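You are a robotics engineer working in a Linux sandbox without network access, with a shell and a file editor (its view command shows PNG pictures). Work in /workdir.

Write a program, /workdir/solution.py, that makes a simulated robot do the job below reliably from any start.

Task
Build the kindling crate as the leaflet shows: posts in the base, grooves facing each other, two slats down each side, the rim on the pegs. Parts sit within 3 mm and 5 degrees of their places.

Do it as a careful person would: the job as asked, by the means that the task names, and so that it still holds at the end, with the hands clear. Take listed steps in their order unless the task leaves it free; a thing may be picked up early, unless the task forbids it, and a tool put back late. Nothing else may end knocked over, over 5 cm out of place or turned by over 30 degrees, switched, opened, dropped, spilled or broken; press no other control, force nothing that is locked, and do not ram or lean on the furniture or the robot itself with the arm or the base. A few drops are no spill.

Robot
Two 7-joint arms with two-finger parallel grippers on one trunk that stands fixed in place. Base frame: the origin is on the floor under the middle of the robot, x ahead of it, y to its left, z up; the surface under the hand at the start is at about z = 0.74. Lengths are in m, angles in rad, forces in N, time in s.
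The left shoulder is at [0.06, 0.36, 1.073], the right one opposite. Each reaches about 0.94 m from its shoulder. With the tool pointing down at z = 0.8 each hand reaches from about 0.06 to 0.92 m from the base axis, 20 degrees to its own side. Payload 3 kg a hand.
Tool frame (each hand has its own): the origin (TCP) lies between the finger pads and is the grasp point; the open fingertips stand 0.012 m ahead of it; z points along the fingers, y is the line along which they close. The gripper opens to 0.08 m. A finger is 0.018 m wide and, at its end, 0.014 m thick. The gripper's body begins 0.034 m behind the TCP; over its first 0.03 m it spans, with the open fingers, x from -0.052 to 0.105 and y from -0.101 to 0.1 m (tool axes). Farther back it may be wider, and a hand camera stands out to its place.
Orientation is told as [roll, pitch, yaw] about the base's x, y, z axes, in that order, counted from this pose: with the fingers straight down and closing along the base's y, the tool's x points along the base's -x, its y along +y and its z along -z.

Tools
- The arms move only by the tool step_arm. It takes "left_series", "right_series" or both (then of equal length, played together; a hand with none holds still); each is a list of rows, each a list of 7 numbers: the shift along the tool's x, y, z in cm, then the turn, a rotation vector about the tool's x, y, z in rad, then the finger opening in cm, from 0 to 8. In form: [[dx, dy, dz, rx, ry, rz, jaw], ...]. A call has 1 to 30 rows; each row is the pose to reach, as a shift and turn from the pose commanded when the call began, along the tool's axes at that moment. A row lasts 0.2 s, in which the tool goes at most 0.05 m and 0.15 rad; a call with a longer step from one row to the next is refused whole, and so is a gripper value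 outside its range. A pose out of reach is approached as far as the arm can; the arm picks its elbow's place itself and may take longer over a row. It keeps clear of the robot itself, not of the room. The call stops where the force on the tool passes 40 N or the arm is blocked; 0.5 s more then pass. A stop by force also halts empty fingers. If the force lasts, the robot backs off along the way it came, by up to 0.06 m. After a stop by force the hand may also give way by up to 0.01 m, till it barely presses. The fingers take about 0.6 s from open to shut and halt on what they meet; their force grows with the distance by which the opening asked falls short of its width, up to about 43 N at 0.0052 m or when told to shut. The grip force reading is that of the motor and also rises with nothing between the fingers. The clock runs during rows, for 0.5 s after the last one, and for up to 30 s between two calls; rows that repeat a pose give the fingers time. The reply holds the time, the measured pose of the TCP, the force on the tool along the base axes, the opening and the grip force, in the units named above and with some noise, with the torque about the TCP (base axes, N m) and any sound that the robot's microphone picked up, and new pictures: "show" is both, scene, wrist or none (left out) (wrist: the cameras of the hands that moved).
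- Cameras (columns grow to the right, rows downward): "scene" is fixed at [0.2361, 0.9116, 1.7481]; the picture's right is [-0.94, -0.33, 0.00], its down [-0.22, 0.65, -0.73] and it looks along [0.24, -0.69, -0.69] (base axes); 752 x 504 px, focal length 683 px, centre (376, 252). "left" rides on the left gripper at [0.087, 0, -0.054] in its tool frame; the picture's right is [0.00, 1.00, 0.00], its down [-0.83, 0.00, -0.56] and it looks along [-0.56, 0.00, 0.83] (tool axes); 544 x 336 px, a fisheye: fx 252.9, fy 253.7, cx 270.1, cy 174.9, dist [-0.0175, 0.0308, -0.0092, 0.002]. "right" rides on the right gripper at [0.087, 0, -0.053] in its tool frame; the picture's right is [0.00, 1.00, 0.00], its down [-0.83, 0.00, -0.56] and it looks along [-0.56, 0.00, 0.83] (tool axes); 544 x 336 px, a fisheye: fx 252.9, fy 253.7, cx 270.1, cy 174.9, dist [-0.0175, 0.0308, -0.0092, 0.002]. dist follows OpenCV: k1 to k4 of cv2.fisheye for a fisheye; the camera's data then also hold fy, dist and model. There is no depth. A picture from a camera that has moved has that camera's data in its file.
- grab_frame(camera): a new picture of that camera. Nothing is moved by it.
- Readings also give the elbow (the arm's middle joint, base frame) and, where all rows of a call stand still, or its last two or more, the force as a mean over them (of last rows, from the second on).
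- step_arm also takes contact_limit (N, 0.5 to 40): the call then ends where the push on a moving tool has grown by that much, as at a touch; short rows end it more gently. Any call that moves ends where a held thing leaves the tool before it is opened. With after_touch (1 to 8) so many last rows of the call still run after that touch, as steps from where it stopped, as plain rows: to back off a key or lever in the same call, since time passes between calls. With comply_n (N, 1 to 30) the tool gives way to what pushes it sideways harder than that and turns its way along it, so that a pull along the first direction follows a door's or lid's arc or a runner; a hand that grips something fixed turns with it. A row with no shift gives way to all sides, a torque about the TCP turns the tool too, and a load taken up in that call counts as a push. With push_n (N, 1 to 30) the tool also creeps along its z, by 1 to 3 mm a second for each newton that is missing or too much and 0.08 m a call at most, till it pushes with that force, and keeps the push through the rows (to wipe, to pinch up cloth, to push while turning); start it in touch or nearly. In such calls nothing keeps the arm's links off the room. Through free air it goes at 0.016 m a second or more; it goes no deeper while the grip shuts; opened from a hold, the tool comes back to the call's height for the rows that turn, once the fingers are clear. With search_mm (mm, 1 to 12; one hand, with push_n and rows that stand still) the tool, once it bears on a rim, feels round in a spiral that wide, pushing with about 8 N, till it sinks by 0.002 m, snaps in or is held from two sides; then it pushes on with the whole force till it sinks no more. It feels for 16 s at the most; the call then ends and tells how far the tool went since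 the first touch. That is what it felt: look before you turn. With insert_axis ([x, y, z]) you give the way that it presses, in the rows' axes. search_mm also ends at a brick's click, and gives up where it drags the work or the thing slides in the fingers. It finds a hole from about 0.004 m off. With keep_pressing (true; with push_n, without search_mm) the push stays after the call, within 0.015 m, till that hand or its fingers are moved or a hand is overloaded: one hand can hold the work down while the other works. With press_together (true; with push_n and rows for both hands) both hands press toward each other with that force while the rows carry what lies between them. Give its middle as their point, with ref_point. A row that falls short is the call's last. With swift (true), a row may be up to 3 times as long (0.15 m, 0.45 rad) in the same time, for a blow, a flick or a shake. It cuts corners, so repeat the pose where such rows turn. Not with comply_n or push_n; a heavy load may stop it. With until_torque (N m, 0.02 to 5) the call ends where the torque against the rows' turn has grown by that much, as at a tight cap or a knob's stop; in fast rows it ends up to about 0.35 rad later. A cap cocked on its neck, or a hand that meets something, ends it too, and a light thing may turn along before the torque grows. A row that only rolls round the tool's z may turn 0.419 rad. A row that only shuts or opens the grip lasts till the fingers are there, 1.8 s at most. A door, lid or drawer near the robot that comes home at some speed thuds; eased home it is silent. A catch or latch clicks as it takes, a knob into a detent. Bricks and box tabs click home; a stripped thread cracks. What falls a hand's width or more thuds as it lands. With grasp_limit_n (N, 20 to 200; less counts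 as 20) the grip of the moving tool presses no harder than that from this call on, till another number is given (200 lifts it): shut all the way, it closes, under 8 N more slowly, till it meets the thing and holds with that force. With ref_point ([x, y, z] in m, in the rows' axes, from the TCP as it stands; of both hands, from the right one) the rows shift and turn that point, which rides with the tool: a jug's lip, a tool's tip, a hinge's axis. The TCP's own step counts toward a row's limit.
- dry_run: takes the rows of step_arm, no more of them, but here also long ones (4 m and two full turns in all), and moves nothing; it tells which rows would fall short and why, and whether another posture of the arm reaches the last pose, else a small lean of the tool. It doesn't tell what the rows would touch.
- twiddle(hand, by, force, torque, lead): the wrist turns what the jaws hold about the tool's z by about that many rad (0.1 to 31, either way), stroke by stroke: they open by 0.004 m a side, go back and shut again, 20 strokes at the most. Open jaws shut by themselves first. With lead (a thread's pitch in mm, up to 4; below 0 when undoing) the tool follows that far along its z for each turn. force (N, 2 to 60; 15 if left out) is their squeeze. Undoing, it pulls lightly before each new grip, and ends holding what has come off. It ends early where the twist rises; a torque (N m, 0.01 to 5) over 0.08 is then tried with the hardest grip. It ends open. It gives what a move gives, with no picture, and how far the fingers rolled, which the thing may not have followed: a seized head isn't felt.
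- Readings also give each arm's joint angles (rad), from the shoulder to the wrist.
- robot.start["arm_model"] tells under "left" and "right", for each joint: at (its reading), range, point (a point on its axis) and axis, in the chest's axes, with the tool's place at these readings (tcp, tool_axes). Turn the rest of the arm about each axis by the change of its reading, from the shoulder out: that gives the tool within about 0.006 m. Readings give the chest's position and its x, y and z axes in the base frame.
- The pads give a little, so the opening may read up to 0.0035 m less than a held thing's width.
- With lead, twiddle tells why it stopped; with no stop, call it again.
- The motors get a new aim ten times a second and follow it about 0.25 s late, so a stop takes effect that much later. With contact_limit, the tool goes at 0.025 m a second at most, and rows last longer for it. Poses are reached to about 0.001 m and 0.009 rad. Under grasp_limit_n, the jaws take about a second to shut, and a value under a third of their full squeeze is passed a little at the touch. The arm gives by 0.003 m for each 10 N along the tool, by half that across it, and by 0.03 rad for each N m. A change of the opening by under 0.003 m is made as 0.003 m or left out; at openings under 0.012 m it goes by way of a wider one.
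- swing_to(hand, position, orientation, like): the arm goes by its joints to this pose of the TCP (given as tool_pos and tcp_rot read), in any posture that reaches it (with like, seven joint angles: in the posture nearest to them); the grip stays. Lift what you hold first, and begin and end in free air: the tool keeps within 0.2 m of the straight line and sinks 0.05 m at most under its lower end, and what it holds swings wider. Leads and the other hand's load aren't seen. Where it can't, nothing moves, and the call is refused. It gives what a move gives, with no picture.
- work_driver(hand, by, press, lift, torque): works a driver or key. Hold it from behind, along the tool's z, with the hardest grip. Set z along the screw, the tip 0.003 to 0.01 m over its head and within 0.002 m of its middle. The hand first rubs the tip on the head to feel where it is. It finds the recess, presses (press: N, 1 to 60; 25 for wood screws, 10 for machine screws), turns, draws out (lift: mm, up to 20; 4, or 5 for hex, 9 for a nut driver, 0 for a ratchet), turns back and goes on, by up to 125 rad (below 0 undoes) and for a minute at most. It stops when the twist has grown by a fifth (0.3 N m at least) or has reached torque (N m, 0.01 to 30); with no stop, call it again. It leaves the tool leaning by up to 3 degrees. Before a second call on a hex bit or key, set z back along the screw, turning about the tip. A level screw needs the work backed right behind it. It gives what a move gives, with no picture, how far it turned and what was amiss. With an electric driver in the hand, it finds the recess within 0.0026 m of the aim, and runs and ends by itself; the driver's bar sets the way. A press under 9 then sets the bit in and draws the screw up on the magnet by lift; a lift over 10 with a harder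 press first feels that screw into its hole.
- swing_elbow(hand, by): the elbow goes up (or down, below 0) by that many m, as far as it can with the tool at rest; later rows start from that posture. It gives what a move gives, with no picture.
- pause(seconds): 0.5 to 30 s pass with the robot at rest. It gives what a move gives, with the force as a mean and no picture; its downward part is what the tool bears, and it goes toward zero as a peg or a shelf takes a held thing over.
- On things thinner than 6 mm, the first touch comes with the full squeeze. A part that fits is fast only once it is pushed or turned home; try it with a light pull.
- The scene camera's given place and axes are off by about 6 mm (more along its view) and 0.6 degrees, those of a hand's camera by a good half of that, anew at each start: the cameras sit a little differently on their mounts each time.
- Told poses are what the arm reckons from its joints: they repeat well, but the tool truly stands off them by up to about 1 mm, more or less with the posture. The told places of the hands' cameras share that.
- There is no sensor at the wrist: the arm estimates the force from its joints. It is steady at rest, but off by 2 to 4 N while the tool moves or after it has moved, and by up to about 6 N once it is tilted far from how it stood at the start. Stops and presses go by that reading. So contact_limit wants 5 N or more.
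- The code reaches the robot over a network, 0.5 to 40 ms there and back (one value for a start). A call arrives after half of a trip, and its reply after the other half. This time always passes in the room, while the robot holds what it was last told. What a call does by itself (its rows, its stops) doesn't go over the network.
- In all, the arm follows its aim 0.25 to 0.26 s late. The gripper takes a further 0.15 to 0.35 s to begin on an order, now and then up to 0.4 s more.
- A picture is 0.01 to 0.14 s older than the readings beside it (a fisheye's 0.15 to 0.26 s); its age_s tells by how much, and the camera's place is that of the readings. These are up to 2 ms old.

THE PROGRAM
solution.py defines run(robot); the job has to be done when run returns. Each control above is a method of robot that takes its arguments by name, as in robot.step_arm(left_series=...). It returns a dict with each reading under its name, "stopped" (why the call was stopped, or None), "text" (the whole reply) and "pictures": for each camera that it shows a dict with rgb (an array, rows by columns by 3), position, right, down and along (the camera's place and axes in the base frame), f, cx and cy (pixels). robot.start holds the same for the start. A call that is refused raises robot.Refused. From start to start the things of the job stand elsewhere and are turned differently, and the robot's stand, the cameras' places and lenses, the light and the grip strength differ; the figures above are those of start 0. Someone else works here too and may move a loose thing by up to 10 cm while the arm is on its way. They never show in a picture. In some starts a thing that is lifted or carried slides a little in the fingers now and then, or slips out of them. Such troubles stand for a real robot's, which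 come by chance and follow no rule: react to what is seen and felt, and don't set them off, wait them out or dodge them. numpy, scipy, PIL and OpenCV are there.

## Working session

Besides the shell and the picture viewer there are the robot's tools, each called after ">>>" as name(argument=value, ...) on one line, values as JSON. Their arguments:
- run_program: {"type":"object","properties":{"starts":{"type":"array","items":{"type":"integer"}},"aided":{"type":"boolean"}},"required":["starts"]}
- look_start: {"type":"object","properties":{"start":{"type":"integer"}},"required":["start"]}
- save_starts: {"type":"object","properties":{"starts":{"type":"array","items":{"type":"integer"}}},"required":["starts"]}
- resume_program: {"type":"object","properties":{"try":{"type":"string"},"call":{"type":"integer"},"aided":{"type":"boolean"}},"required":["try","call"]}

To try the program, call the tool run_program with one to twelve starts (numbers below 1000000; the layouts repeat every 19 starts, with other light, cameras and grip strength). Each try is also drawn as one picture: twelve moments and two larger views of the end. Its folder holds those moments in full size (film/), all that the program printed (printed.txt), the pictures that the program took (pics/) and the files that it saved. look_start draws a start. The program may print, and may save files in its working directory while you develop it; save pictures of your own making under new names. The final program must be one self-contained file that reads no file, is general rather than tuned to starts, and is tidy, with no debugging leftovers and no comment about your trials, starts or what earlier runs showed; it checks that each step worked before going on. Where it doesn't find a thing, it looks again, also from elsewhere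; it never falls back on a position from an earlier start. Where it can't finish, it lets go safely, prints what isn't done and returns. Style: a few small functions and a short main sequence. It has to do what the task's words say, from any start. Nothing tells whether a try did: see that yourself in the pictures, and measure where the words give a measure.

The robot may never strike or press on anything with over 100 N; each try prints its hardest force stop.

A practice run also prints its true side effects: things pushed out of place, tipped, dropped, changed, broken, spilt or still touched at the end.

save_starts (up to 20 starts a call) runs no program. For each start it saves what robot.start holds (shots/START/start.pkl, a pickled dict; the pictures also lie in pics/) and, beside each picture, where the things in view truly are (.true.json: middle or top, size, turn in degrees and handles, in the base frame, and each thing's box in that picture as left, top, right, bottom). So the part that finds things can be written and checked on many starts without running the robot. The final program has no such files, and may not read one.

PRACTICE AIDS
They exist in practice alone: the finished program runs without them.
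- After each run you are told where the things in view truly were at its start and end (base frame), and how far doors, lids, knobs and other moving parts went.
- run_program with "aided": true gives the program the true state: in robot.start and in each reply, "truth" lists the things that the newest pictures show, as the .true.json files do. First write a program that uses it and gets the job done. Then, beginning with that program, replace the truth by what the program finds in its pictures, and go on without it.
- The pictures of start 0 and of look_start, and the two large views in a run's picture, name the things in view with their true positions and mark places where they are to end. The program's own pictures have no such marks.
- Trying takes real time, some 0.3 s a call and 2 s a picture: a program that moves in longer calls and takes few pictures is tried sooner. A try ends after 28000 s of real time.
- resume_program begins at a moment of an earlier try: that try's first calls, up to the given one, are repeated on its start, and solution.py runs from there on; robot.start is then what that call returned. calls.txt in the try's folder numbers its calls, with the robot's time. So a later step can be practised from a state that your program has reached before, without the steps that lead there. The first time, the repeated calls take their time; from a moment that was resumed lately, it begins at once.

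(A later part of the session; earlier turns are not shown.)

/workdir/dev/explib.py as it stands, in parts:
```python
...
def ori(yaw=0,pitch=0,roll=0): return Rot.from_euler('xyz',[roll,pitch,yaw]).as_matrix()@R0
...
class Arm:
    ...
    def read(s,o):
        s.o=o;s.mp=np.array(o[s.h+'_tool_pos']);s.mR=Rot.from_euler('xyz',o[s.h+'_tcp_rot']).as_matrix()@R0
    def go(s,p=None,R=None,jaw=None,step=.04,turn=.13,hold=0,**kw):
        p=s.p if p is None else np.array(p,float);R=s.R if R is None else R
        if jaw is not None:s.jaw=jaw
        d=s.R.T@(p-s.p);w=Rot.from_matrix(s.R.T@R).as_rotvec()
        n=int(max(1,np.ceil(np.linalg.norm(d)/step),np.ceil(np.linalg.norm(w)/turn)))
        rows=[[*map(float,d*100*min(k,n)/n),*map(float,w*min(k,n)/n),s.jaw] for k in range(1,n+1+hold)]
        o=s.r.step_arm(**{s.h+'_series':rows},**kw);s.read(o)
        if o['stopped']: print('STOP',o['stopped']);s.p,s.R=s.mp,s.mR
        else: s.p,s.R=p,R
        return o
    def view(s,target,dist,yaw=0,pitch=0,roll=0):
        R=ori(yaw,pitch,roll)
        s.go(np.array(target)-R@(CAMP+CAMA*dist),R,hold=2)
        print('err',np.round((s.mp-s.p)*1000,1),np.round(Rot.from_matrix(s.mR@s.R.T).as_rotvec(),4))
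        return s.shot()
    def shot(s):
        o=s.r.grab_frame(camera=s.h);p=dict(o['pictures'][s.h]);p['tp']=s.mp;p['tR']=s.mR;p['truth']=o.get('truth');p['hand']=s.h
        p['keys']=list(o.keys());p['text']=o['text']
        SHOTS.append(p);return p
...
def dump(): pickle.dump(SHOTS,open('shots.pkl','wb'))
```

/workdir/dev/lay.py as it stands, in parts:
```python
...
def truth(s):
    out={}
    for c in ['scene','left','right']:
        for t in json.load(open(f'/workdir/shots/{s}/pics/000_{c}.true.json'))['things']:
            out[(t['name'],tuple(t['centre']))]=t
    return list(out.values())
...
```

```bash
cd /workdir && ls runs/003_start0 runs/003_start0/pics; cat runs/003_start0/calls.txt; cat > dev/mont.py <<'E'
import sys,pickle,cv2,numpy as np
def mont(ims,cols,out,scale=1):
    ims=[cv2.resize(i,None,fx=scale,fy=scale,interpolation=cv2.INTER_CUBIC if scale>1 else cv2.INTER_AREA) for i in ims]
    while len(ims)%cols: ims.append(ims[0]*0)
    cv2.imwrite(out,np.vstack([np.hstack(ims[i:i+cols]) for i in range(0,len(ims),cols)]))
if __name__=='__main__':
    S=pickle.load(open(sys.argv[1]+'/shots.pkl','rb'))
    idx=eval(sys.argv[2]) if len(sys.argv)>2 else range(len(S))
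    ims=[]
    for i in idx:
        im=np.ascontiguousarray(S[i]['rgb'][:,:,::-1]);cv2.putText(im,str(i),(3,15),0,.5,(0,255,255));ims.append(im)
    mont(ims,int(sys.argv[3]) if len(sys.argv)>3 else 3,'/workdir/view/m.png',float(sys.argv[4]) if len(sys.argv)>4 else 1)
E
python3 dev/mont.py runs/003_start0
```

```text
runs/003_start0:
calls.txt
film
film.png
pics
printed.txt
shots.pkl
solution.py

runs/003_start0/pics:
000_left.json
000_left.png
000_right.json
000_right.png
000_scene.json
000_scene.png
002_left.json
002_left.png
004_left.json
004_left.png
006_left.json
006_left.png
009_left.json
009_left.png
011_left.json
011_left.png
014_left.json
014_left.png
016_left.json
016_left.png
019_left.json
019_left.png
021_left.json
021_left.png
023_right.json
023_right.png
026_right.json
026_right.png
028_right.json
028_right.png
1 2.8 s step_arm
2 2.8 s grab_frame
3 3.9 s step_arm
4 3.9 s grab_frame
5 4.8 s step_arm
6 4.8 s grab_frame
7 8.2 s step_arm
8 8.2 s grab_frame
9 11.3 s step_arm
10 11.3 s grab_frame
11 13.8 s step_arm
12 13.8 s grab_frame
13 17.8 s step_arm
14 17.8 s grab_frame
15 20.7 s step_arm
16 20.7 s grab_frame
17 23.0 s step_arm
18 23.0 s grab_frame
19 25.3 s step_arm
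20 25.3 s grab_frame
21 27.4 s step_arm
22 27.5 s grab_frame
23 30.6 s step_arm
24 30.6 s grab_frame
```

View /workdir/view/m.png

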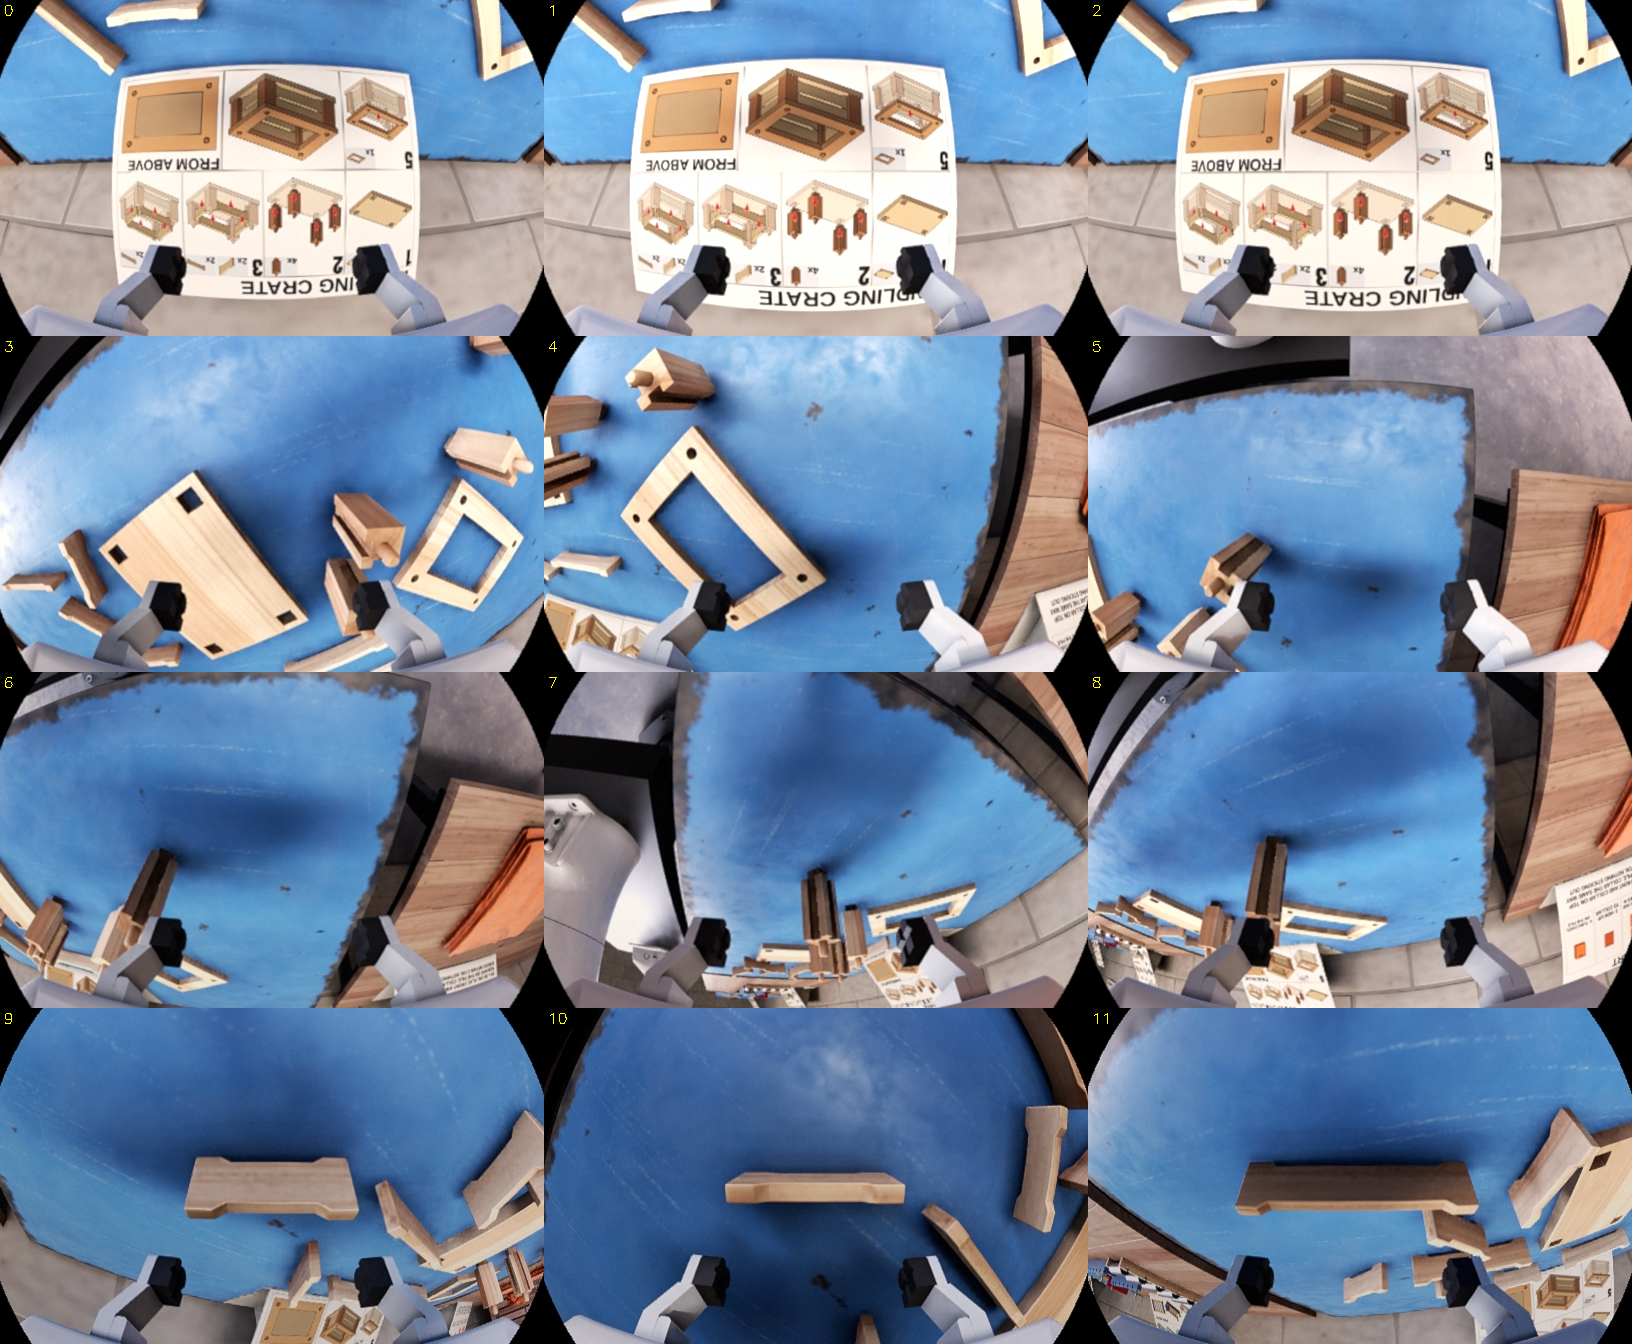

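```bash
cd /workdir && python3 -c "
import pickle,cv2
S=pickle.load(open('runs/003_start0/shots.pkl','rb'))
im=S[1]['rgb'][::-1,::-1,::-1][15:290,115:470]
cv2.imwrite('view/a.png',cv2.resize(im,None,fx=3.5,fy=3.5,interpolation=cv2.INTER_CUBIC))
"
python3 - <<'E'
s=open('/workdir/dev/explib.py').read()
s=s.replace("        else: s.p,s.R=p,R\n","        elif np.linalg.norm(s.mp-p)>.004 or Rot.from_matrix(s.mR@R.T).magnitude()>.02: print('SHORT',o['text'][-400:]);s.p,s.R=s.mp,s.mR\n        else: s.p,s.R=p,R\n")
open('/workdir/dev/explib.py','w').write(s)
E
cat > dev/e1.py <<'E'
def run(robot):
    L=Arm(robot,'left');Rr=Arm(robot,'right')
    print(robot.dry_run(left_series=[[-50,0,0,0,0,0,8]]))
    print(robot.dry_run(left_series=[[-5,0,0,0,0,0,8],[-5,0,0,0,0,-2.5,8]]))
    print(robot.dry_run(left_series=[[-5,0,0,0,0,0,8]]))
    for y,p in [(-1.5,.3),(-.5,.5),(0,0),(.8,.3)]:
        L.view([0.518,-0.1,0.758],0.25,y,p)
    for y,p in [(.8,.3),(0,0),(-.5,.5),(-1.5,.3)]:
        L.view([0.699,0.269,0.756],0.25,y,p)
    P=[0.393,0.377,0.85]
    L.view(P,0.16,-1.5,0.59)
    L.view(P,0.12,-.61,0.59)
    L.view(P,0.14,0.96,0.3)
    P=[0.393,0.377,0.81]
    L.view(P,0.2,0.96,0)
    L.view(P,0.22,0.96,-.4)
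    L.view(P,0.22,-.61,-.4)
    L.view(P,0.22,-2.18,-.3)
    L.go([.45,.4,1.05],ori())
    for y,p in [(1.5,.3),(.5,.5),(0,0),(-.8,.3)]:
        Rr.view([0.518,-0.1,0.758],0.25,y,p)
    dump()
E
cat dev/explib.py dev/e1.py > solution.py
```

```text
(no output)
```

View /workdir/view/a.png

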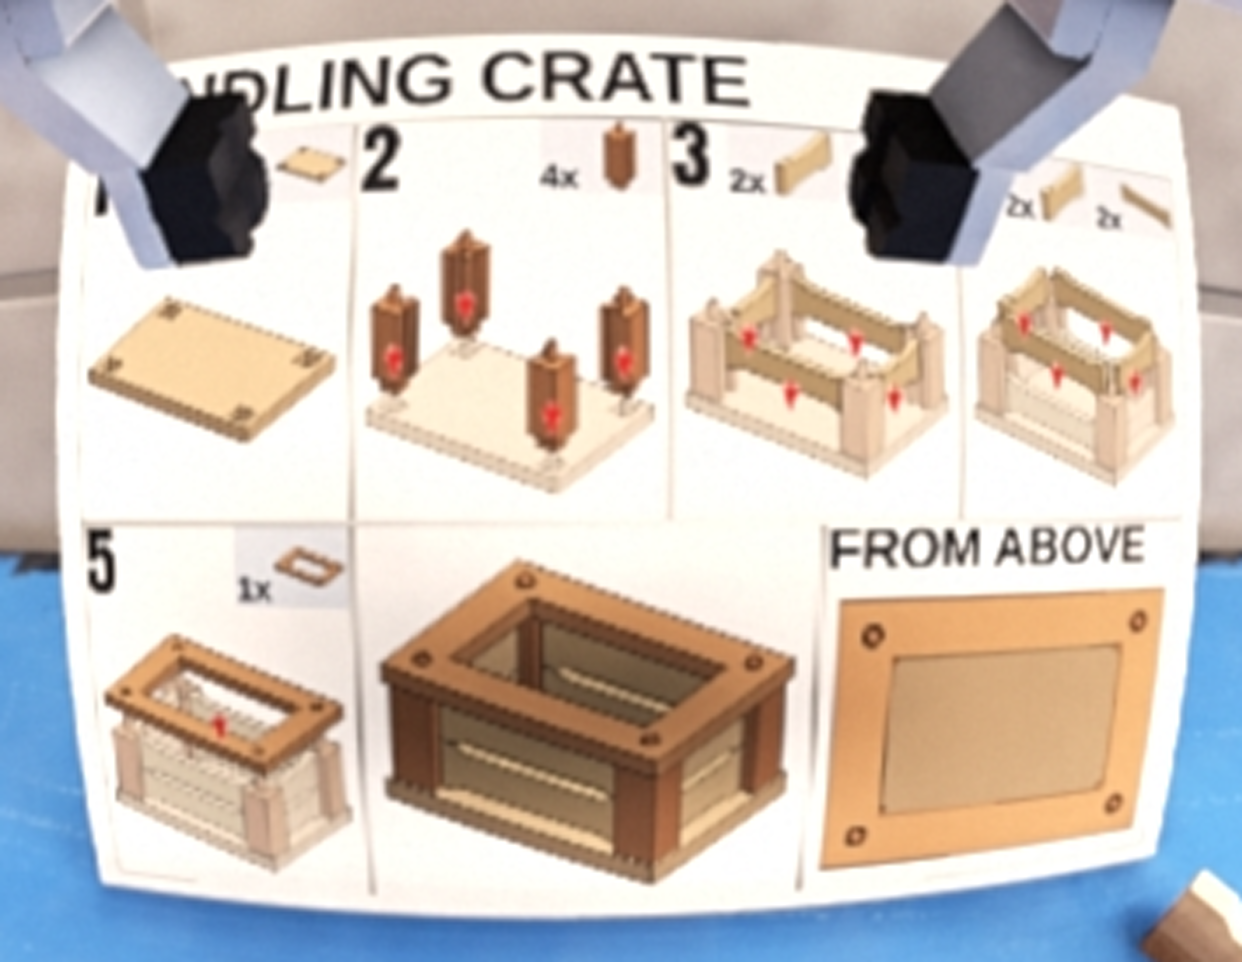

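>>> run_program(starts=[0], aided=true)

```text
start 0: the program ran to its end; ended at 47 s after 42 calls; force stops 0; side effects: none; picture: runs/004_start0/film.png
truly, at the start (base frame, m): crate base middle [0.518, -0.1, 0.749], turned 4.0 degrees; grooved post middle [0.578, 0.062, 0.803], turned 63.0 degrees; grooved post middle [0.508, 0.271, 0.803], turned -61.0 degrees; grooved post middle [0.507, 0.102, 0.803], turned -118.0 degrees; grooved post middle [0.393, 0.377, 0.803], turned 55.0 degrees; long slat middle [0.374, -0.399, 0.762], turned 70.0 degrees; long slat middle [0.766, -0.315, 0.762], turned -147.0 degrees; long slat middle [0.74, -0.006, 0.762], turned 91.0 degrees; long slat middle [0.594, -0.304, 0.762], turned -98.0 degrees; short slat middle [0.413, -0.243, 0.762], turned -21.0 degrees; short slat middle [0.776, -0.193, 0.762], turned 84.0 degrees; short slat middle [0.486, -0.324, 0.762], turned -146.0 degrees; short slat middle [0.618, -0.476, 0.762], turned -54.0 degrees; crate rim middle [0.699, 0.269, 0.748], turned -143.0 degrees
truly, at the end (base frame, m): crate base middle [0.518, -0.1, 0.749], turned 4.0 degrees; grooved post middle [0.578, 0.062, 0.803], turned 63.0 degrees; grooved post middle [0.508, 0.271, 0.803], turned -61.0 degrees; grooved post middle [0.507, 0.102, 0.803], turned -118.0 degrees; grooved post middle [0.393, 0.377, 0.803], turned 55.0 degrees; long slat middle [0.374, -0.399, 0.762], turned 70.0 degrees; long slat middle [0.766, -0.315, 0.762], turned -147.0 degrees; long slat middle [0.74, -0.006, 0.762], turned 91.0 degrees; long slat middle [0.594, -0.304, 0.762], turned -98.0 degrees; short slat middle [0.413, -0.243, 0.762], turned -21.0 degrees; short slat middle [0.776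, -0.193, 0.762], turned 84.0 degrees; short slat middle [0.486, -0.324, 0.762], turned -146.0 degrees; short slat middle [0.618, -0.476, 0.762], turned -54.0 degrees; crate rim middle [0.699, 0.269, 0.748], turned -143.0 degrees
e': 'long slat', 'centre': [0.594, -0.304, 0.762], 'size': [0.176, 0.012, 0.044], 'yaw': -98.0, 'tilt': 0, 'foot_top_z': [0.74, 0.784]}, {'name': 'short slat', 'centre': [0.413, -0.243, 0.762], 'size': [0.106, 0.012, 0.044], 'yaw': -21.0, 'tilt': 0, 'foot_top_z': [0.74, 0.784]}, {'name': 'short slat', 'centre': [0.776, -0.193, 0.762], 'size': [0.106, 0.012, 0.044], 'yaw': 84.0, 'tilt': 0, 'foot_top_z': [0.74, 0.784]}, {'name': 'short slat', 'centre': [0.486, -0.324, 0.762], 'size': [0.106, 0.012, 0.044], 'yaw': -146.0, 'tilt': 0, 'foot_top_z': [0.74, 0.784]}, {'name': 'short slat', 'centre': [0.618, -0.476, 0.762], 'size': [0.106, 0.012, 0.044], 'yaw': -54.0, 'tilt': 0, 'foot_top_z': [0.74, 0.784]}, {'name': 'crate rim', 'centre': [0.699, 0.269, 0.748], 'size': [0.244, 0.174, 0.016], 'yaw': -143.0, 'tilt': 0, 'foot_top_z': [0.74, 0.756]}], 'pictures': {}}
err [-0.2  0.3 -0.4] [ 0.0048  0.0032 -0.0001]
err [-0.1  0.7 -0.5] [0.0005 0.0009 0.001 ]
err [-0.1  0.5  0.5] [ 0.002  0.002 -0.002]
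err [-0.3  0.6  0.1] [ 0.0049 -0.0021 -0.0046]
err [0.5 0.1 0.1] [-0.0002  0.0055  0.0018]
err [0.1 0.2 0.4] [0.002 0.    0.002]
err [ 0.1  0.1 -0.6] [ 0.0014  0.0026 -0.001 ]
err [ 0.2  0.1 -0. ] [ 0.0017  0.0039 -0.0018]
err [-0.3  0.1  0.7] [ 0.002   0.0001 -0.001 ]
err [0.1 0.8 0.1] [0.0029 0.0041 0.001 ]
err [ 0.2 -0.   0.7] [ 0.0038  0.0055 -0.0001]
err [ 0.  -0.2  0.5] [ 0.0019 -0.0025 -0.002 ]
err [ 0.1 -0.2  0.7] [-0.0016  0.0011  0.001 ]
SHORT t_ft_force: [-0.4, -1.2, -0.8]
right_ft_torque: [0.05, 0.01, 0.08]
right_gripper_width: 0.08
right_gripper_force: 0.2
right_joint angles: [-0.117, -0.119, 0.017, 2.236, 0.003, 1.025, -0.101]
right_elbow: [0.104, -0.364, 1.3971]
left joints allow a turn about the tool's z of: [4.014, -1.571]
chest position: [0.0001, 0.0, 1.0731]
chest axes: [[1.0, 0.0, 0.0], [0.0, 1.0, 0.0001], [0.0, -0.0001, 1.0]]
err [0. 0. 0.] [0. 0. 0.]
SHORT right_ft_force: [-0.3, -1.2, -0.8]
right_ft_torque: [0.06, 0.02, 0.07]
right_gripper_width: 0.08
right_gripper_force: 0.0
right_joint angles: [-0.117, -0.119, 0.017, 2.236, 0.003, 1.025, -0.101]
right_elbow: [0.104, -0.364, 1.3971]
left joints allow a turn about the tool's z of: [4.014, -1.571]
chest position: [0.0001, 0.0001, 1.0731]
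chest axes: [[1.0, 0.0, 0.0], [0.0, 1.0, 0.0], [0.0, 0.0, 1.0]]
err [0. 0. 0.] [0. 0. 0.]
err [ 0.5  0.4 -0. ] [ 0.0031  0.0017 -0.0016]
err [0.3 0.  0.3] [ 0.0036  0.0008 -0.0009]
err [0.2 0.  0.6] [ 0.004 -0.004  0.002]
err [ 0.  -0.2  0.1] [ 0.0007 -0.0007 -0.0013]
```

```bash
cd /workdir && head -3 runs/004_start0/printed.txt | sed "s/'truth'.*//" ; python3 dev/mont.py runs/004_start0 "[1,2,5,6,8,9,10,11,12,13,14,15]"
```

```text
{'stopped': None, 'text': 'left hand would fall short: row 1 (row 1: the arm is stretched; short by 0.181 m and 0.0 rad; no clear posture reaches the last pose from here)', 'left hand would fall short': 'row 1 (row 1: the arm is stretched; short by 0.181 m and 0.0 rad; no clear posture reaches the last pose from here)', 
{'stopped': None, 'text': 'left hand would fall short: row 2 (row 2: joint 2, 7 at its end (1 is at the shoulder); short by 0.001 m and 0.157 rad; another posture of the arm reaches the last pose)', 'left hand would fall short': 'row 2 (row 2: joint 2, 7 at its end (1 is at the shoulder); short by 0.001 m and 0.157 rad; another posture of the arm reaches the last pose)', 
{'stopped': None, 'text': 'every row is in reach', 'every row is in reach': '', 
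```

View /workdir/view/m.png

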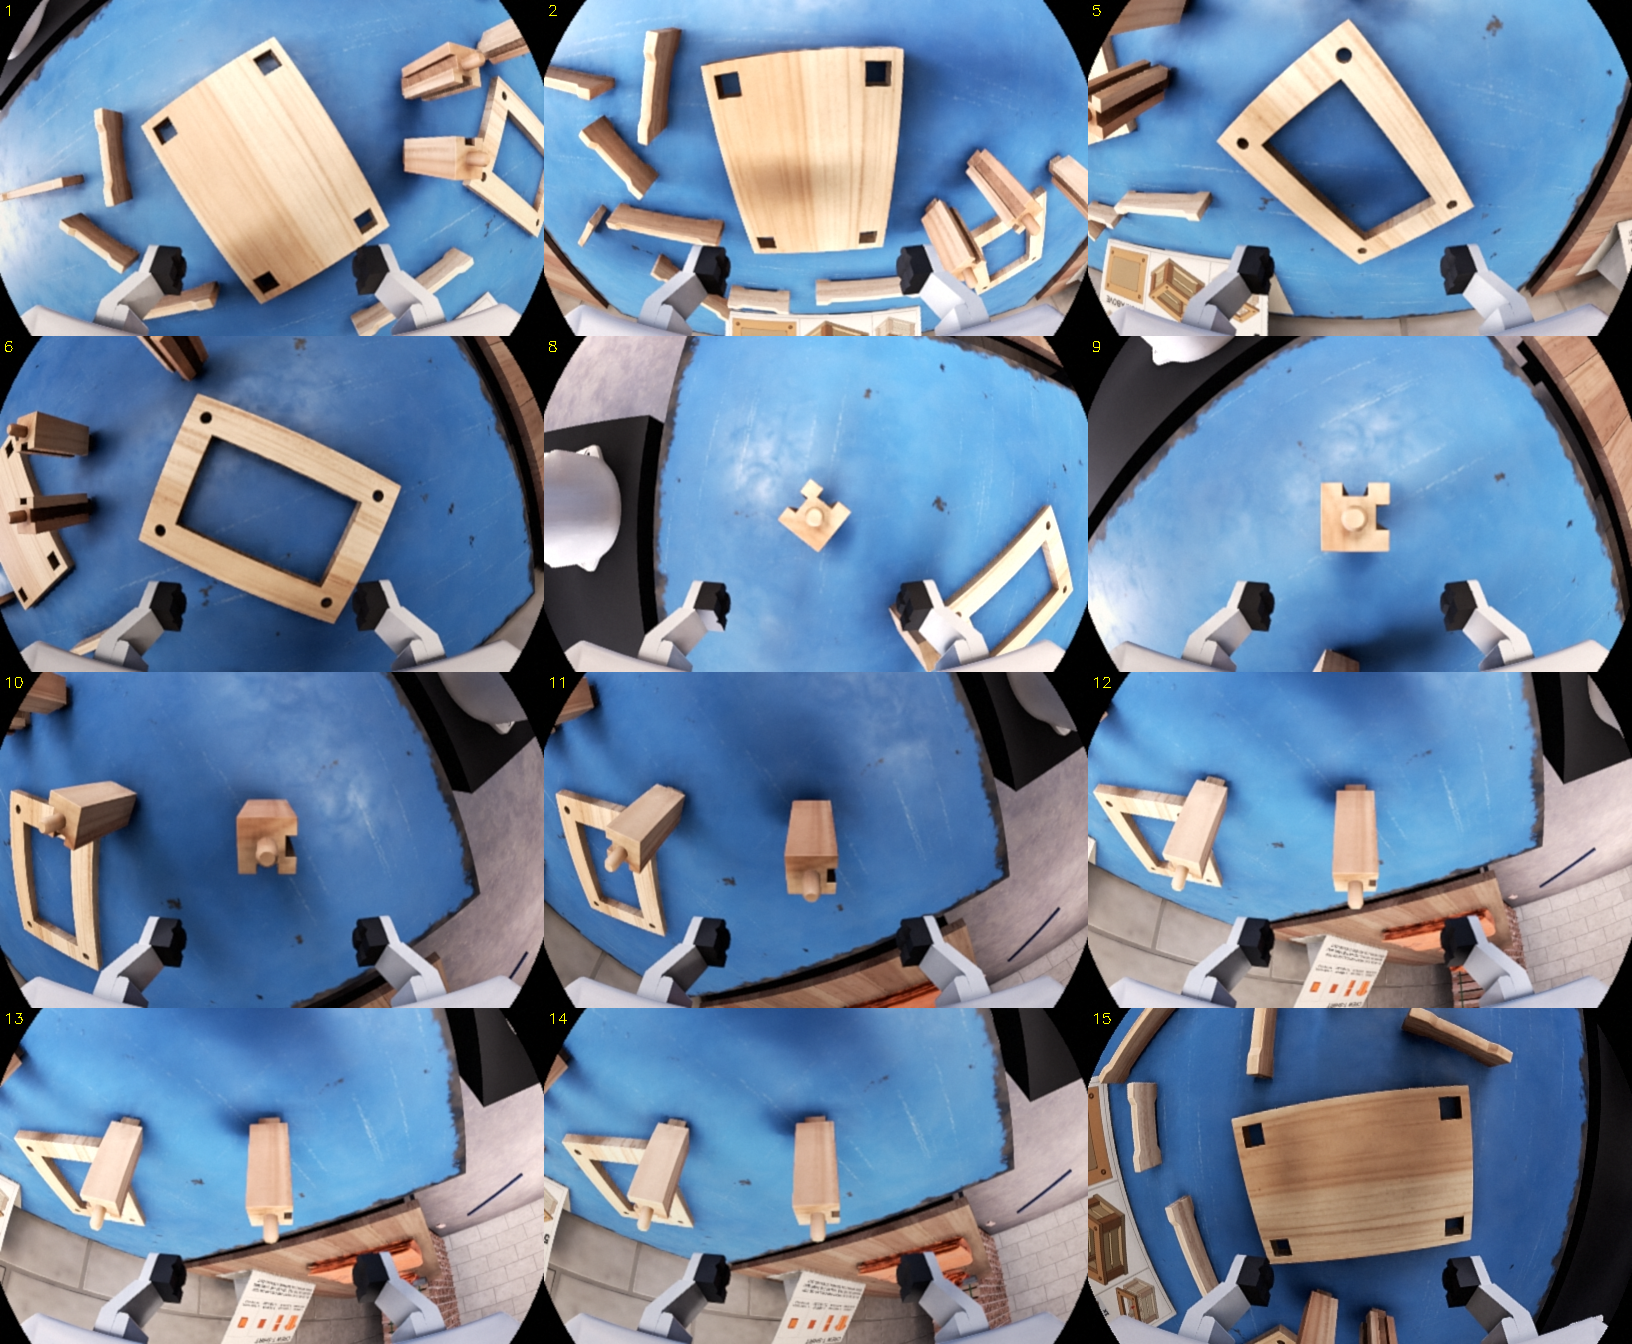

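```bash
cd /workdir && python3 -c "
import pickle,cv2,numpy as np
S=pickle.load(open('runs/004_start0/shots.pkl','rb'))
S3=pickle.load(open('runs/003_start0/shots.pkl','rb'))
def c(s,x,y,w=100): return cv2.resize(s['rgb'][y-w//2:y+w//2,x-w//2:x+w//2,::-1],(520,520),interpolation=cv2.INTER_CUBIC)
cv2.imwrite('view/a.png',np.vstack([np.hstack([c(S[9],268,180),c(S[12],268,172,140),c(S[2],330,75,70)]),np.hstack([c(S[5],255,55,70),c(S3[9],220,178,80),c(S3[10],215,180,80)])]))
np.set_printoptions(linewidth=200)
print(S[9]['rgb'][190,226:242].T); print(S[9]['rgb'][205,294:310].T)
print(S[2]['rgb'][75,315:365].T)
"
```

```text
[[146 144 145 143 143 150 186 234 244 244 246 247 247 247 247 244]
 [184 183 184 183 181 178 193 216 207 200 200 200 199 199 199 196]
 [222 220 222 221 216 206 203 201 176 160 158 159 159 158 157 154]]
[[249 248 249 249 250 244 214 163 124 106 102 102 106 105 103 100]
 [218 217 218 216 215 213 194 167 155 155 157 158 162 161 158 155]
 [184 183 183 181 182 187 186 182 191 202 209 211 214 213 210 207]]
[[249 244 240 239 237 208 141  59  18  15  13  14  14  14  14  15  15  14  13  14  13  11  11   9   7  12  39  73  90  94  99 140 207 237 231 229 236 242 243 241 240 243 232 174  81  31  30  30  29
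   31]
 [215 210 205 202 199 173 114  45  17  22  22  24  23  23  23  23  24  23  22  22  21  20  19  16  14  14  33  59  71  73  77 114 177 205 196 194 204 212 214 213 212 215 208 157  77  40  48  50  49
   52]
 [182 175 168 165 163 143  98  45  28  37  38  39  37  36  36  36  38  37  36  37  37  36  34  31  28  25  37  55  61  61  62  94 152 173 162 159 170 179 182 182 182 186 184 146  85  63  78  83  82
   85]]
```

View /workdir/view/a.png

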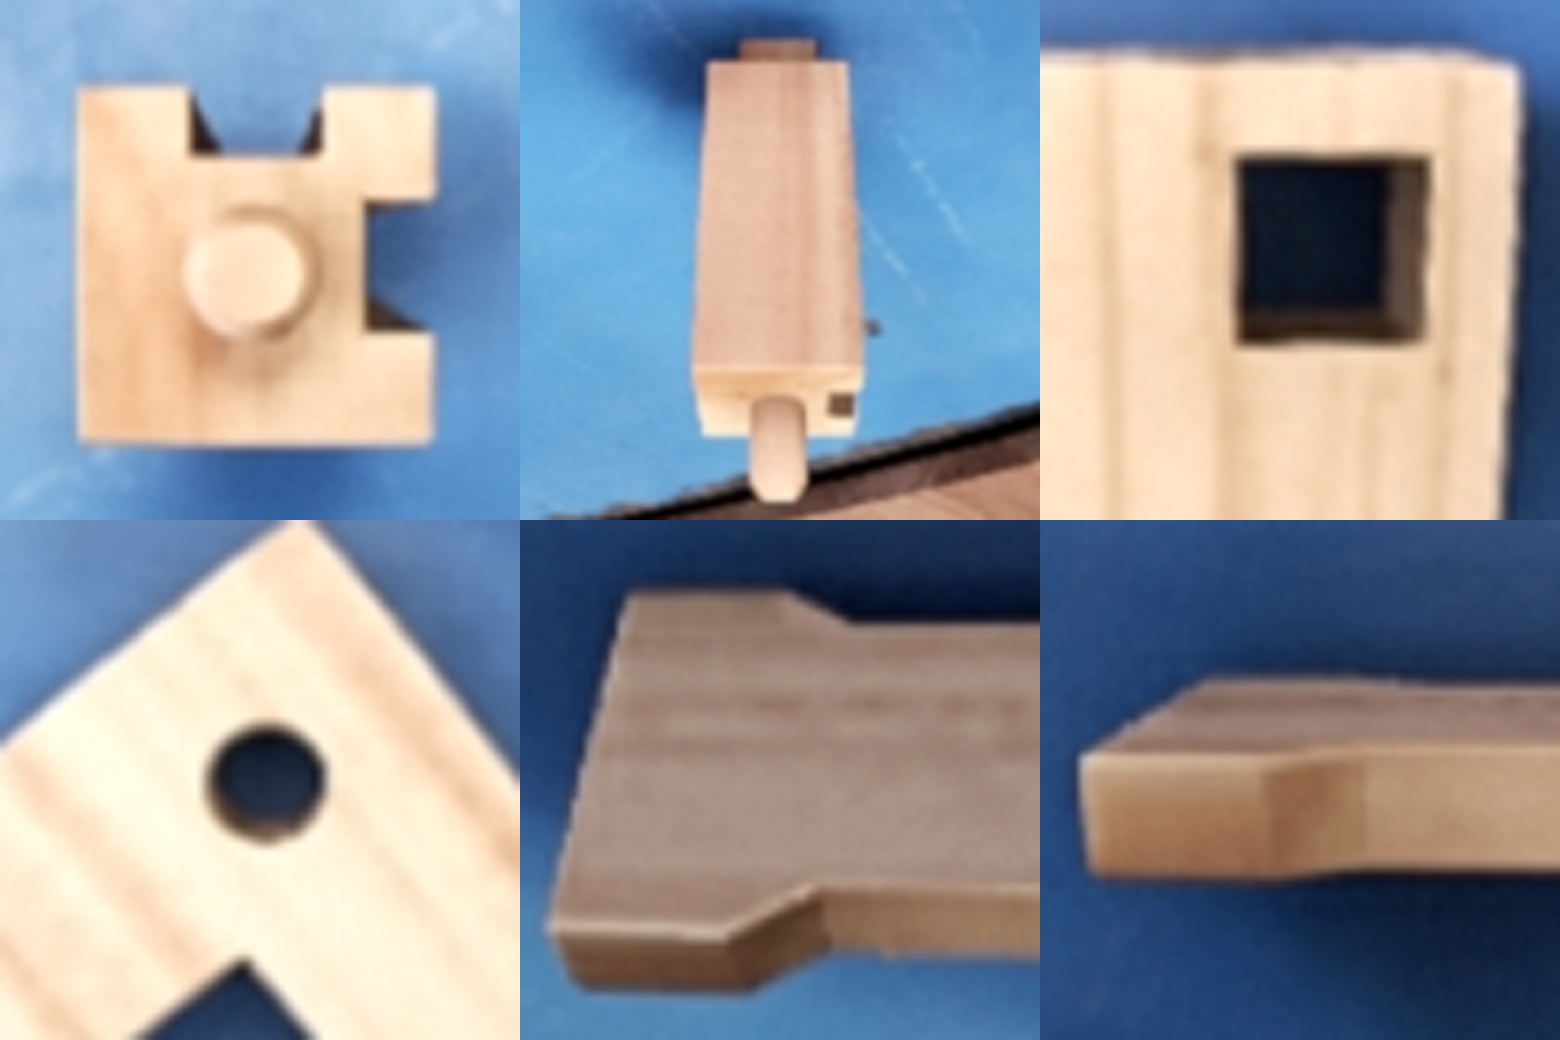

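```bash
cd /workdir && cat > dev/meas.py <<'E'
import numpy as np, cv2, pickle, sys
from scipy.spatial.transform import Rotation as Rot
from scipy.optimize import least_squares
np.set_printoptions(precision=3,suppress=True,linewidth=170)
def pose(p=(0,0,0),w=(0,0,0)):
    T=np.eye(4);T[:3,:3]=Rot.from_rotvec(w).as_matrix();T[:3,3]=p;return T
def ap(T,P): return P@T[:3,:3].T+T[:3,3]
inv=np.linalg.inv
def camT(s):
    T=np.eye(4);T[:3,:3]=Rot.from_matrix(np.stack([s['right'],s['down'],s['along']],1)).as_matrix();T[:3,3]=s['position'];return T
def proj(s,P,k=(0,0,0,0)):
    r=np.hypot(P[:,0],P[:,1])+1e-12;t=np.arctan2(r,P[:,2]);d=s['dist'];t2=t*t
    g=t*(1+t2*(d[0]+k[3]+t2*(d[1]+t2*(d[2]+t2*d[3]))))/r*(1+k[0])
    return np.stack([s['f']*g*P[:,0]+s['cx']+k[1],s['fy']*g*P[:,1]+s['cy']+k[2]],1)
def rect(a,b,c=(0,0)): return np.array([[a,-b],[a,b],[-a,b],[-a,-b]])+c
def circ(r,c=(0,0),n=24): a=np.arange(n)*2*np.pi/n;return r*np.stack([np.cos(a),np.sin(a)],1)+c
def prism(o,z0,z1,top=True,bot=True,vert=True):
    E=[];n=len(o);d=np.roll(o,-1,0)-o;N=np.c_[d[:,1],-d[:,0],np.zeros(n)];N/=np.linalg.norm(N,axis=1)[:,None]
    for i in range(n):
        j=(i+1)%n
        if top:E.append([[*o[i],z1],[*o[j],z1],[0,0,1],N[i]])
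        if bot:E.append([[*o[i],z0],[*o[j],z0],[0,0,-1],N[i]])
        if vert and np.cross(N[i],N[j])[2]>0:E.append([[*o[j],z0],[*o[j],z1],N[i],N[j]])
    return E
D0=dict(bx=122,by=87,sx=100,sy=65,so=11.5,rx=122,ry=87,ix=82,iy=47,hx=100,hy=65,hr=7,pw=18,gw=6.6,gd=11,z0=16,z1=106,tw=11,pr=6,sl=53,ll=88,st=6,ws=4,e1=15,e2=23)
def edges(kind,D):
    C=[(1,1),(1,-1),(-1,1),(-1,-1)]
    if kind=='crate base':
        E=prism(rect(D['bx'],D['by']),0,18)
        for a,b in C:E+=prism(rect(D['so'],D['so'],(a*D['sx'],b*D['sy']))[::-1],0,18,bot=False)
        B=[[-122,-87,0,122,87,18]]
    if kind=='crate rim':
        E=prism(rect(D['rx'],D['ry']),0,16)+prism(rect(D['ix'],D['iy'])[::-1],0,16)
        for a,b in C:E+=prism(circ(D['hr'],(a*D['hx'],b*D['hy']))[::-1],0,16,bot=False)
        B=[[-122,-87,0,-83,87,16],[83,-87,0,122,87,16],[-122,-87,0,122,-48,16],[-122,48,0,122,87,16]]
    if kind=='grooved post':
        w,g,d=D['pw'],D['gw'],D['gd']
        E=prism(np.array([[-w,-w],[w,-w],[w,-g],[d,-g],[d,g],[w,g],[w,w],[g,w],[g,d],[-g,d],[-g,w],[-w,w]]),D['z0'],D['z1'])+prism(rect(D['tw'],D['tw']),0,16,top=False)+prism(circ(D['pr']),107,121,False,False)
        B=[[-18,-18,18,11,11,105],[-18,-18,18,18,-6.6,105],[-18,-18,18,-6.6,18,105],[6.6,6.6,18,18,18,105],[-10,-10,0,10,10,18],[-4,-4,100,4,4,126]]
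    if 'slat' in kind:
        l=D['sl'] if 'short' in kind else D['ll'];w=D['ws'];a=l-D['e1'];b=l-D['e2']
        h=[[-l,0],[-a,0],[-b,w],[b,w],[a,0],[l,0]];o=np.array(h+[[-x,44-y] for x,y in h],float)
        E=np.array(prism(o,-D['st'],D['st']))[:,:,[0,2,1]]
        B=[[-l,-6,4,l,6,40],[-l,-6,0,-a,6,44],[a,-6,0,l,6,44]]
    E=np.array(E,float);E[:,:2]/=1000
    return E,np.array(B)/1000
def hit(c,P,B,m=.0006):
    d=P-c;lo=(B[:,None,:3]+m-c)/d;hi=(B[:,None,3:]-m-c)/d
    t0=np.minimum(lo,hi).max(2);t1=np.maximum(lo,hi).min(2)
    return ((t0<t1)&(t0<1)&(t1>0)).any(0)
S=pickle.load(open('runs/004_start0/shots.pkl','rb'))+pickle.load(open('runs/003_start0/shots.pkl','rb'))[3:]
sys.path.insert(0,'dev');from lay import truth
TH=truth(0);keys=list(D0)
SM={}
for k in set(t['name'] for t in TH):
    E,B=edges(k,D0);L=np.linalg.norm(E[:,1]-E[:,0],axis=1);n=np.maximum(1,(L/.005).astype(int))
    SM[k]=(np.repeat(np.arange(len(E)),n),np.concatenate([(np.arange(m)+.5)/m for m in n]))
nb=len(TH);ns=len(S)
def unpack(x):
    i=0;o={}
    for k,n in [('m',12),('b',nb*3),('z',1),('d',len(keys)),('k',4),('bias',1),('v',ns*6)]:o[k]=x[i:i+n];i+=n
    return o
x=np.zeros(12+nb*3+1+len(keys)+5+ns*6)
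sig=np.concatenate([[5,5,5,8,8,8]*2,[.5,.5,8]*nb,[1],[.01 if k in('bx','by','rx','ry','pw','sl','ll','st') else 3 for k in keys],[5,1000,1000,5],[1000],[.4,.4,.4,.6,.6,.6]*ns])/1000
def world(o):
    D={k:D0[k]+1000*v for k,v in zip(keys,o['d'])};EB={k:edges(k,D) for k in SM};W=[]
    for i,t in enumerate(TH):
        b=o['b'][3*i:3*i+3];T=pose([t['centre'][0]+b[0],t['centre'][1]+b[1],.74+o['z'][0]],[0,0,np.radians(t['yaw'])+b[2]])
        E,B=EB[t['name']];e,u=SM[t['name']];E=E[e];d=E[:,1]-E[:,0];R=T[:3,:3]
        W.append((ap(T,E[:,0]+d*u[:,None]),d/np.linalg.norm(d,axis=1)[:,None]@R.T,E[:,2]@R.T,E[:,3]@R.T,T,B))
    return W
def cam(o,j):
    m=o['m'][:6] if S[j]['hand']=='left' else o['m'][6:];m=m+o['v'][6*j:6*j+6]
    return CT[j]@pose(m[:3],m[3:])
CT=[camT(s) for s in S]
for it,reach in enumerate([12,6,3,2,2,1.5]):
    o=unpack(x);W=world(o);P,Tn,N1,N2=[np.concatenate([w[k] for w in W]) for k in range(4)];M=[]
    for j,s in enumerate(S):
        C=cam(o,j);c=C[:3,3];v=c-P;v/=np.linalg.norm(v,axis=1)[:,None];f1=(v*N1).sum(1);f2=(v*N2).sum(1)
        sharp=(N1*N2).sum(1)<.5
        ok=(f1>0)!=(f2>0)
        if it>2: ok|=(f1>0)&(f2>0)&sharp; ok&=~(sharp&(((f1>0)&(f1<.25))|((f2>0)&(f2<.25)))); ok&=P[:,2]>.743
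        for w in W: ok&=~hit(ap(inv(w[4]),c),ap(inv(w[4]),P),w[5])
        uv=proj(s,ap(inv(C),P),o['k']);t=proj(s,ap(inv(C),P+Tn*1e-4),o['k'])-uv;t/=np.linalg.norm(t,axis=1)[:,None];n=t[:,::-1]*[1,-1]
        n*=np.sign(((proj(s,ap(inv(C),P+(N1+N2)*1e-4),o['k'])-uv)*n).sum(1))[:,None]
        ok&=(uv[:,1]>4)&(uv[:,1]<238)&(np.hypot(uv[:,0]-270,uv[:,1]-175)<255)&(np.linalg.norm(P-c,axis=1)<.33)
        I=np.flatnonzero(ok)
        if len(I)==0: M.append((I,np.zeros((0,2)),np.zeros((0,2)),np.zeros(0)));continue
        ss=np.arange(-reach-2,reach+2.01,.25);im=s['rgb'].astype(np.float32)
        pr=sum(cv2.remap(im,(uv[I,None]+ss[None,:,None]*n[I,None]+k*t[I,None]).astype(np.float32),None,cv2.INTER_CUBIC) for k in(-1,0,1))/3
        from scipy.ndimage import gaussian_filter1d as gf
        if it<2: g=-gf(np.tanh(((pr[...,0]-pr[...,2])/(pr[...,0]+pr[...,2]+10)+.04)*10),4,1,order=1)*40
        else: g=np.linalg.norm(gf(pr,2.5,1,order=1),axis=2)
        k=g[:,8:-8].argmax(1)+8;r=np.arange(len(I));a,b,cc=g[r,k-1],g[r,k],g[r,k+1]
        good=(b>a)&(b>cc)&(b>4);off=ss[k]+.125*(a-cc)/(a-2*b+cc-1e-9)
        li,lo=pr[r,k-7].mean(1),pr[r,k+7].mean(1);con=(li-lo)/(li+lo)
        M.append((I[good],(uv[I]+off[:,None]*n[I])[good],n[I][good],con[good]))
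    def res(x):
        o=unpack(x);P=np.concatenate([w[0] for w in world(o)])
        return np.concatenate([((proj(S[j],ap(inv(cam(o,j)),P[I]),o['k'])-q)*n).sum(1)+o['bias'][0]*con for j,(I,q,n,con) in enumerate(M)])
    r=res(x);J=np.stack([(res(x+np.eye(len(x))[i]*1e-6)-r)/1e-6 for i in range(len(x))],1);dx=x*0
    sg=sig.copy()
    if it<2: sg[12+nb*3+1:-ns*6]=1e-6
    for _ in range(10):
        w=1/(1+((r+J@dx)/(reach/6))**2)/.5**2
        dx=-np.linalg.solve(J.T@(J*w[:,None])+np.diag(sg**-2),J.T@(w*r)+x/sg**2)
    x=x+dx;r=res(x);o=unpack(x);print(it,len(r),np.median(abs(r)),o['m']*1000,o['z']*1000,o['k'],o['bias'])
print({k:round(float(D0[k]+1000*v),2) for k,v in zip(keys,o['d'])});print(o['b'].reshape(-1,3).T*1000);print(o['v'].reshape(-1,6)*1000)
E
time python3 dev/meas.py
```

```text
0 5313 0.4769416693018436 [ 0.377 -0.533 -5.517  4.367  7.123  3.208 -0.529 -0.889 -5.094  5.543 -1.157 -5.811] [-0.058] [ 0. -0.  0. -0.] [-0.]
1 5300 0.3509696986255792 [ 0.461 -1.241 -5.865  1.234  7.149  3.171 -0.32  -1.763 -5.071  2.015 -0.891 -5.433] [0.069] [ 0. -0.  0. -0.] [0.]
2 5515 0.13490980250021334 [ 0.98  -2.801 -6.964 -4.087  0.868  1.249 -0.74  -3.115 -6.253 -2.796 -3.547 -4.794] [-0.511] [ 0.005 -1.065  0.142 -0.001] [0.232]
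3 5442 0.11279181760166948 [ 1.048 -2.835 -5.996 -2.798  2.688  1.371 -0.529 -3.589 -5.046 -3.423 -1.367 -4.071] [-0.918] [ 0.003 -0.502 -0.136 -0.001] [0.239]
4 5480 0.11238026321645023 [ 1.059 -2.81  -6.039 -2.909  2.743  1.359 -0.565 -3.575 -5.091 -3.627 -1.174 -4.018] [-0.934] [ 0.003 -0.478 -0.082 -0.002] [0.243]
5 5447 0.11115622042144449 [ 1.027 -2.822 -5.943 -2.965  2.599  1.328 -0.563 -3.53  -4.974 -3.528 -1.163 -3.982] [-0.925] [ 0.003 -0.53  -0.077 -0.001] [0.232]
{'bx': 122.0, 'by': 87.0, 'sx': 100.02, 'sy': 65.04, 'so': 11.44, 'rx': 122.0, 'ry': 87.0, 'ix': 85.95, 'iy': 50.89, 'hx': 100.0, 'hy': 65.0, 'hr': 6.63, 'pw': 17.98, 'gw': 6.7, 'gd': 10.95, 'z0': 16.25, 'z1': 104.62, 'tw': 10.52, 'pr': 6.0, 'sl': 53.0, 'll': 88.0, 'st': 5.99, 'ws': 5.8, 'e1': 19.47, 'e2': 23.15}
[[ -0.834   0.471  -0.394  -0.245   0.354   0.238   0.     -0.151  -0.339  -0.766   0.     -0.172  -0.237   0.185]
 [ -1.059  -0.187  -0.989   0.08   -0.679  -0.638   0.     -0.164  -0.526  -0.724   0.     -0.657  -0.58   -0.873]
 [ -1.344 -10.048  -4.704  -1.782  -1.504   9.001   0.     -1.859  10.863  -4.507   0.      3.657   2.712   4.087]]
[[-0.021 -0.818 -0.353  0.525 -0.122  0.516]
 [ 0.188  0.02  -0.097 -0.222  0.107  0.012]
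 [ 0.339  0.319  0.136  0.039  0.506 -0.613]
 [-0.05   1.037  0.385 -0.431  0.107 -0.463]
 [ 0.02   0.665  0.646 -0.453  0.164 -0.022]
 [ 0.329 -0.239 -0.147 -0.037  0.251  0.274]
 [ 0.071  0.048  0.074 -0.054 -0.287  0.378]
 [-0.534 -0.566 -0.179  0.1   -0.591  0.601]
 [-0.482 -0.894  0.086  0.35  -0.189  0.006]
 [-0.038 -0.153  0.107  0.046 -0.014 -0.019]
 [-0.132  0.402 -0.084 -0.129 -0.035 -0.041]
 [-0.163  0.267  0.119 -0.176  0.071 -0.006]
 [ 0.12   0.295  0.186 -0.148  0.135 -0.043]
 [-0.183  0.372 -0.238 -0.161 -0.231 -0.364]
 [-0.078 -0.151 -0.204  0.116 -0.165 -0.017]
 [ 0.345 -0.338 -0.253  0.385  0.261 -0.499]
 [-0.111 -0.105 -0.096 -0.076 -0.056  0.587]
 [ 0.203  0.516  0.301 -0.136 -0.073  0.103]
 [ 0.23   0.626  0.237 -0.427  0.442  0.113]
 [ 0.579 -0.15  -0.047  0.086  0.288  0.046]
 [ 0.105 -0.111 -0.177  0.358  0.13  -0.359]
 [-0.142 -0.106 -0.118  0.032 -0.104  0.056]
 [ 0.121 -0.108 -0.053  0.057  0.052  0.016]
 [-0.058  0.002 -0.004 -0.002 -0.043  0.008]
 [ 0.016 -0.15  -0.075  0.088 -0.016  0.043]
 [-0.554 -0.475 -0.072  0.124 -0.326  0.044]
 [-0.244  0.053  0.234 -0.028 -0.34  -0.458]
 [ 0.126 -0.3   -0.383  0.139  0.086  0.088]]
real	0m15.543s
user	0m16.668s
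sys	0m0.168s
```

```bash
cd /workdir && cat > dev/e1.py <<'E'
def run(robot):
    L=Arm(robot,'left');Rr=Arm(robot,'right')
    for j in (8,6,4.5,3,2,1.2,0):
        o=L.go(jaw=j,hold=5);L.shot()['w']=o['left_gripper_width'];print(j,o['t'],o['left_gripper_width'],o['left_gripper_force'])
    y=np.radians(55-90)
    L.go([.393,.377,.93],ori(y),jaw=6)
    L.shot()
    L.go([.393,.377,.836],step=.02,hold=2);L.shot()
    o=L.go(jaw=0);print(o['text']);L.shot()
    L.go([.393,.377,1.0])
    L.go([.5,.0,1.05],ori(0),hold=2);L.shot()
    Rr.view([.5,0,1.0],.2,1.57,-.9)
    Rr.view([.5,0,.965],.16,1.57,-.97)
    Rr.view([.5,0,1.1],.35,1.57,-.97)
    L.go([.5,.0,1.05],ori(-1.57),hold=2);L.shot()
    Rr.shot()
    Rr.view([.5,0,1.05],.2,1.57,-.97)
    Rr.view([.5,0,.965],.15,1.57,-.97)
    dump()
E
cat dev/explib.py dev/e1.py > solution.py
```

```text
(no output)
```

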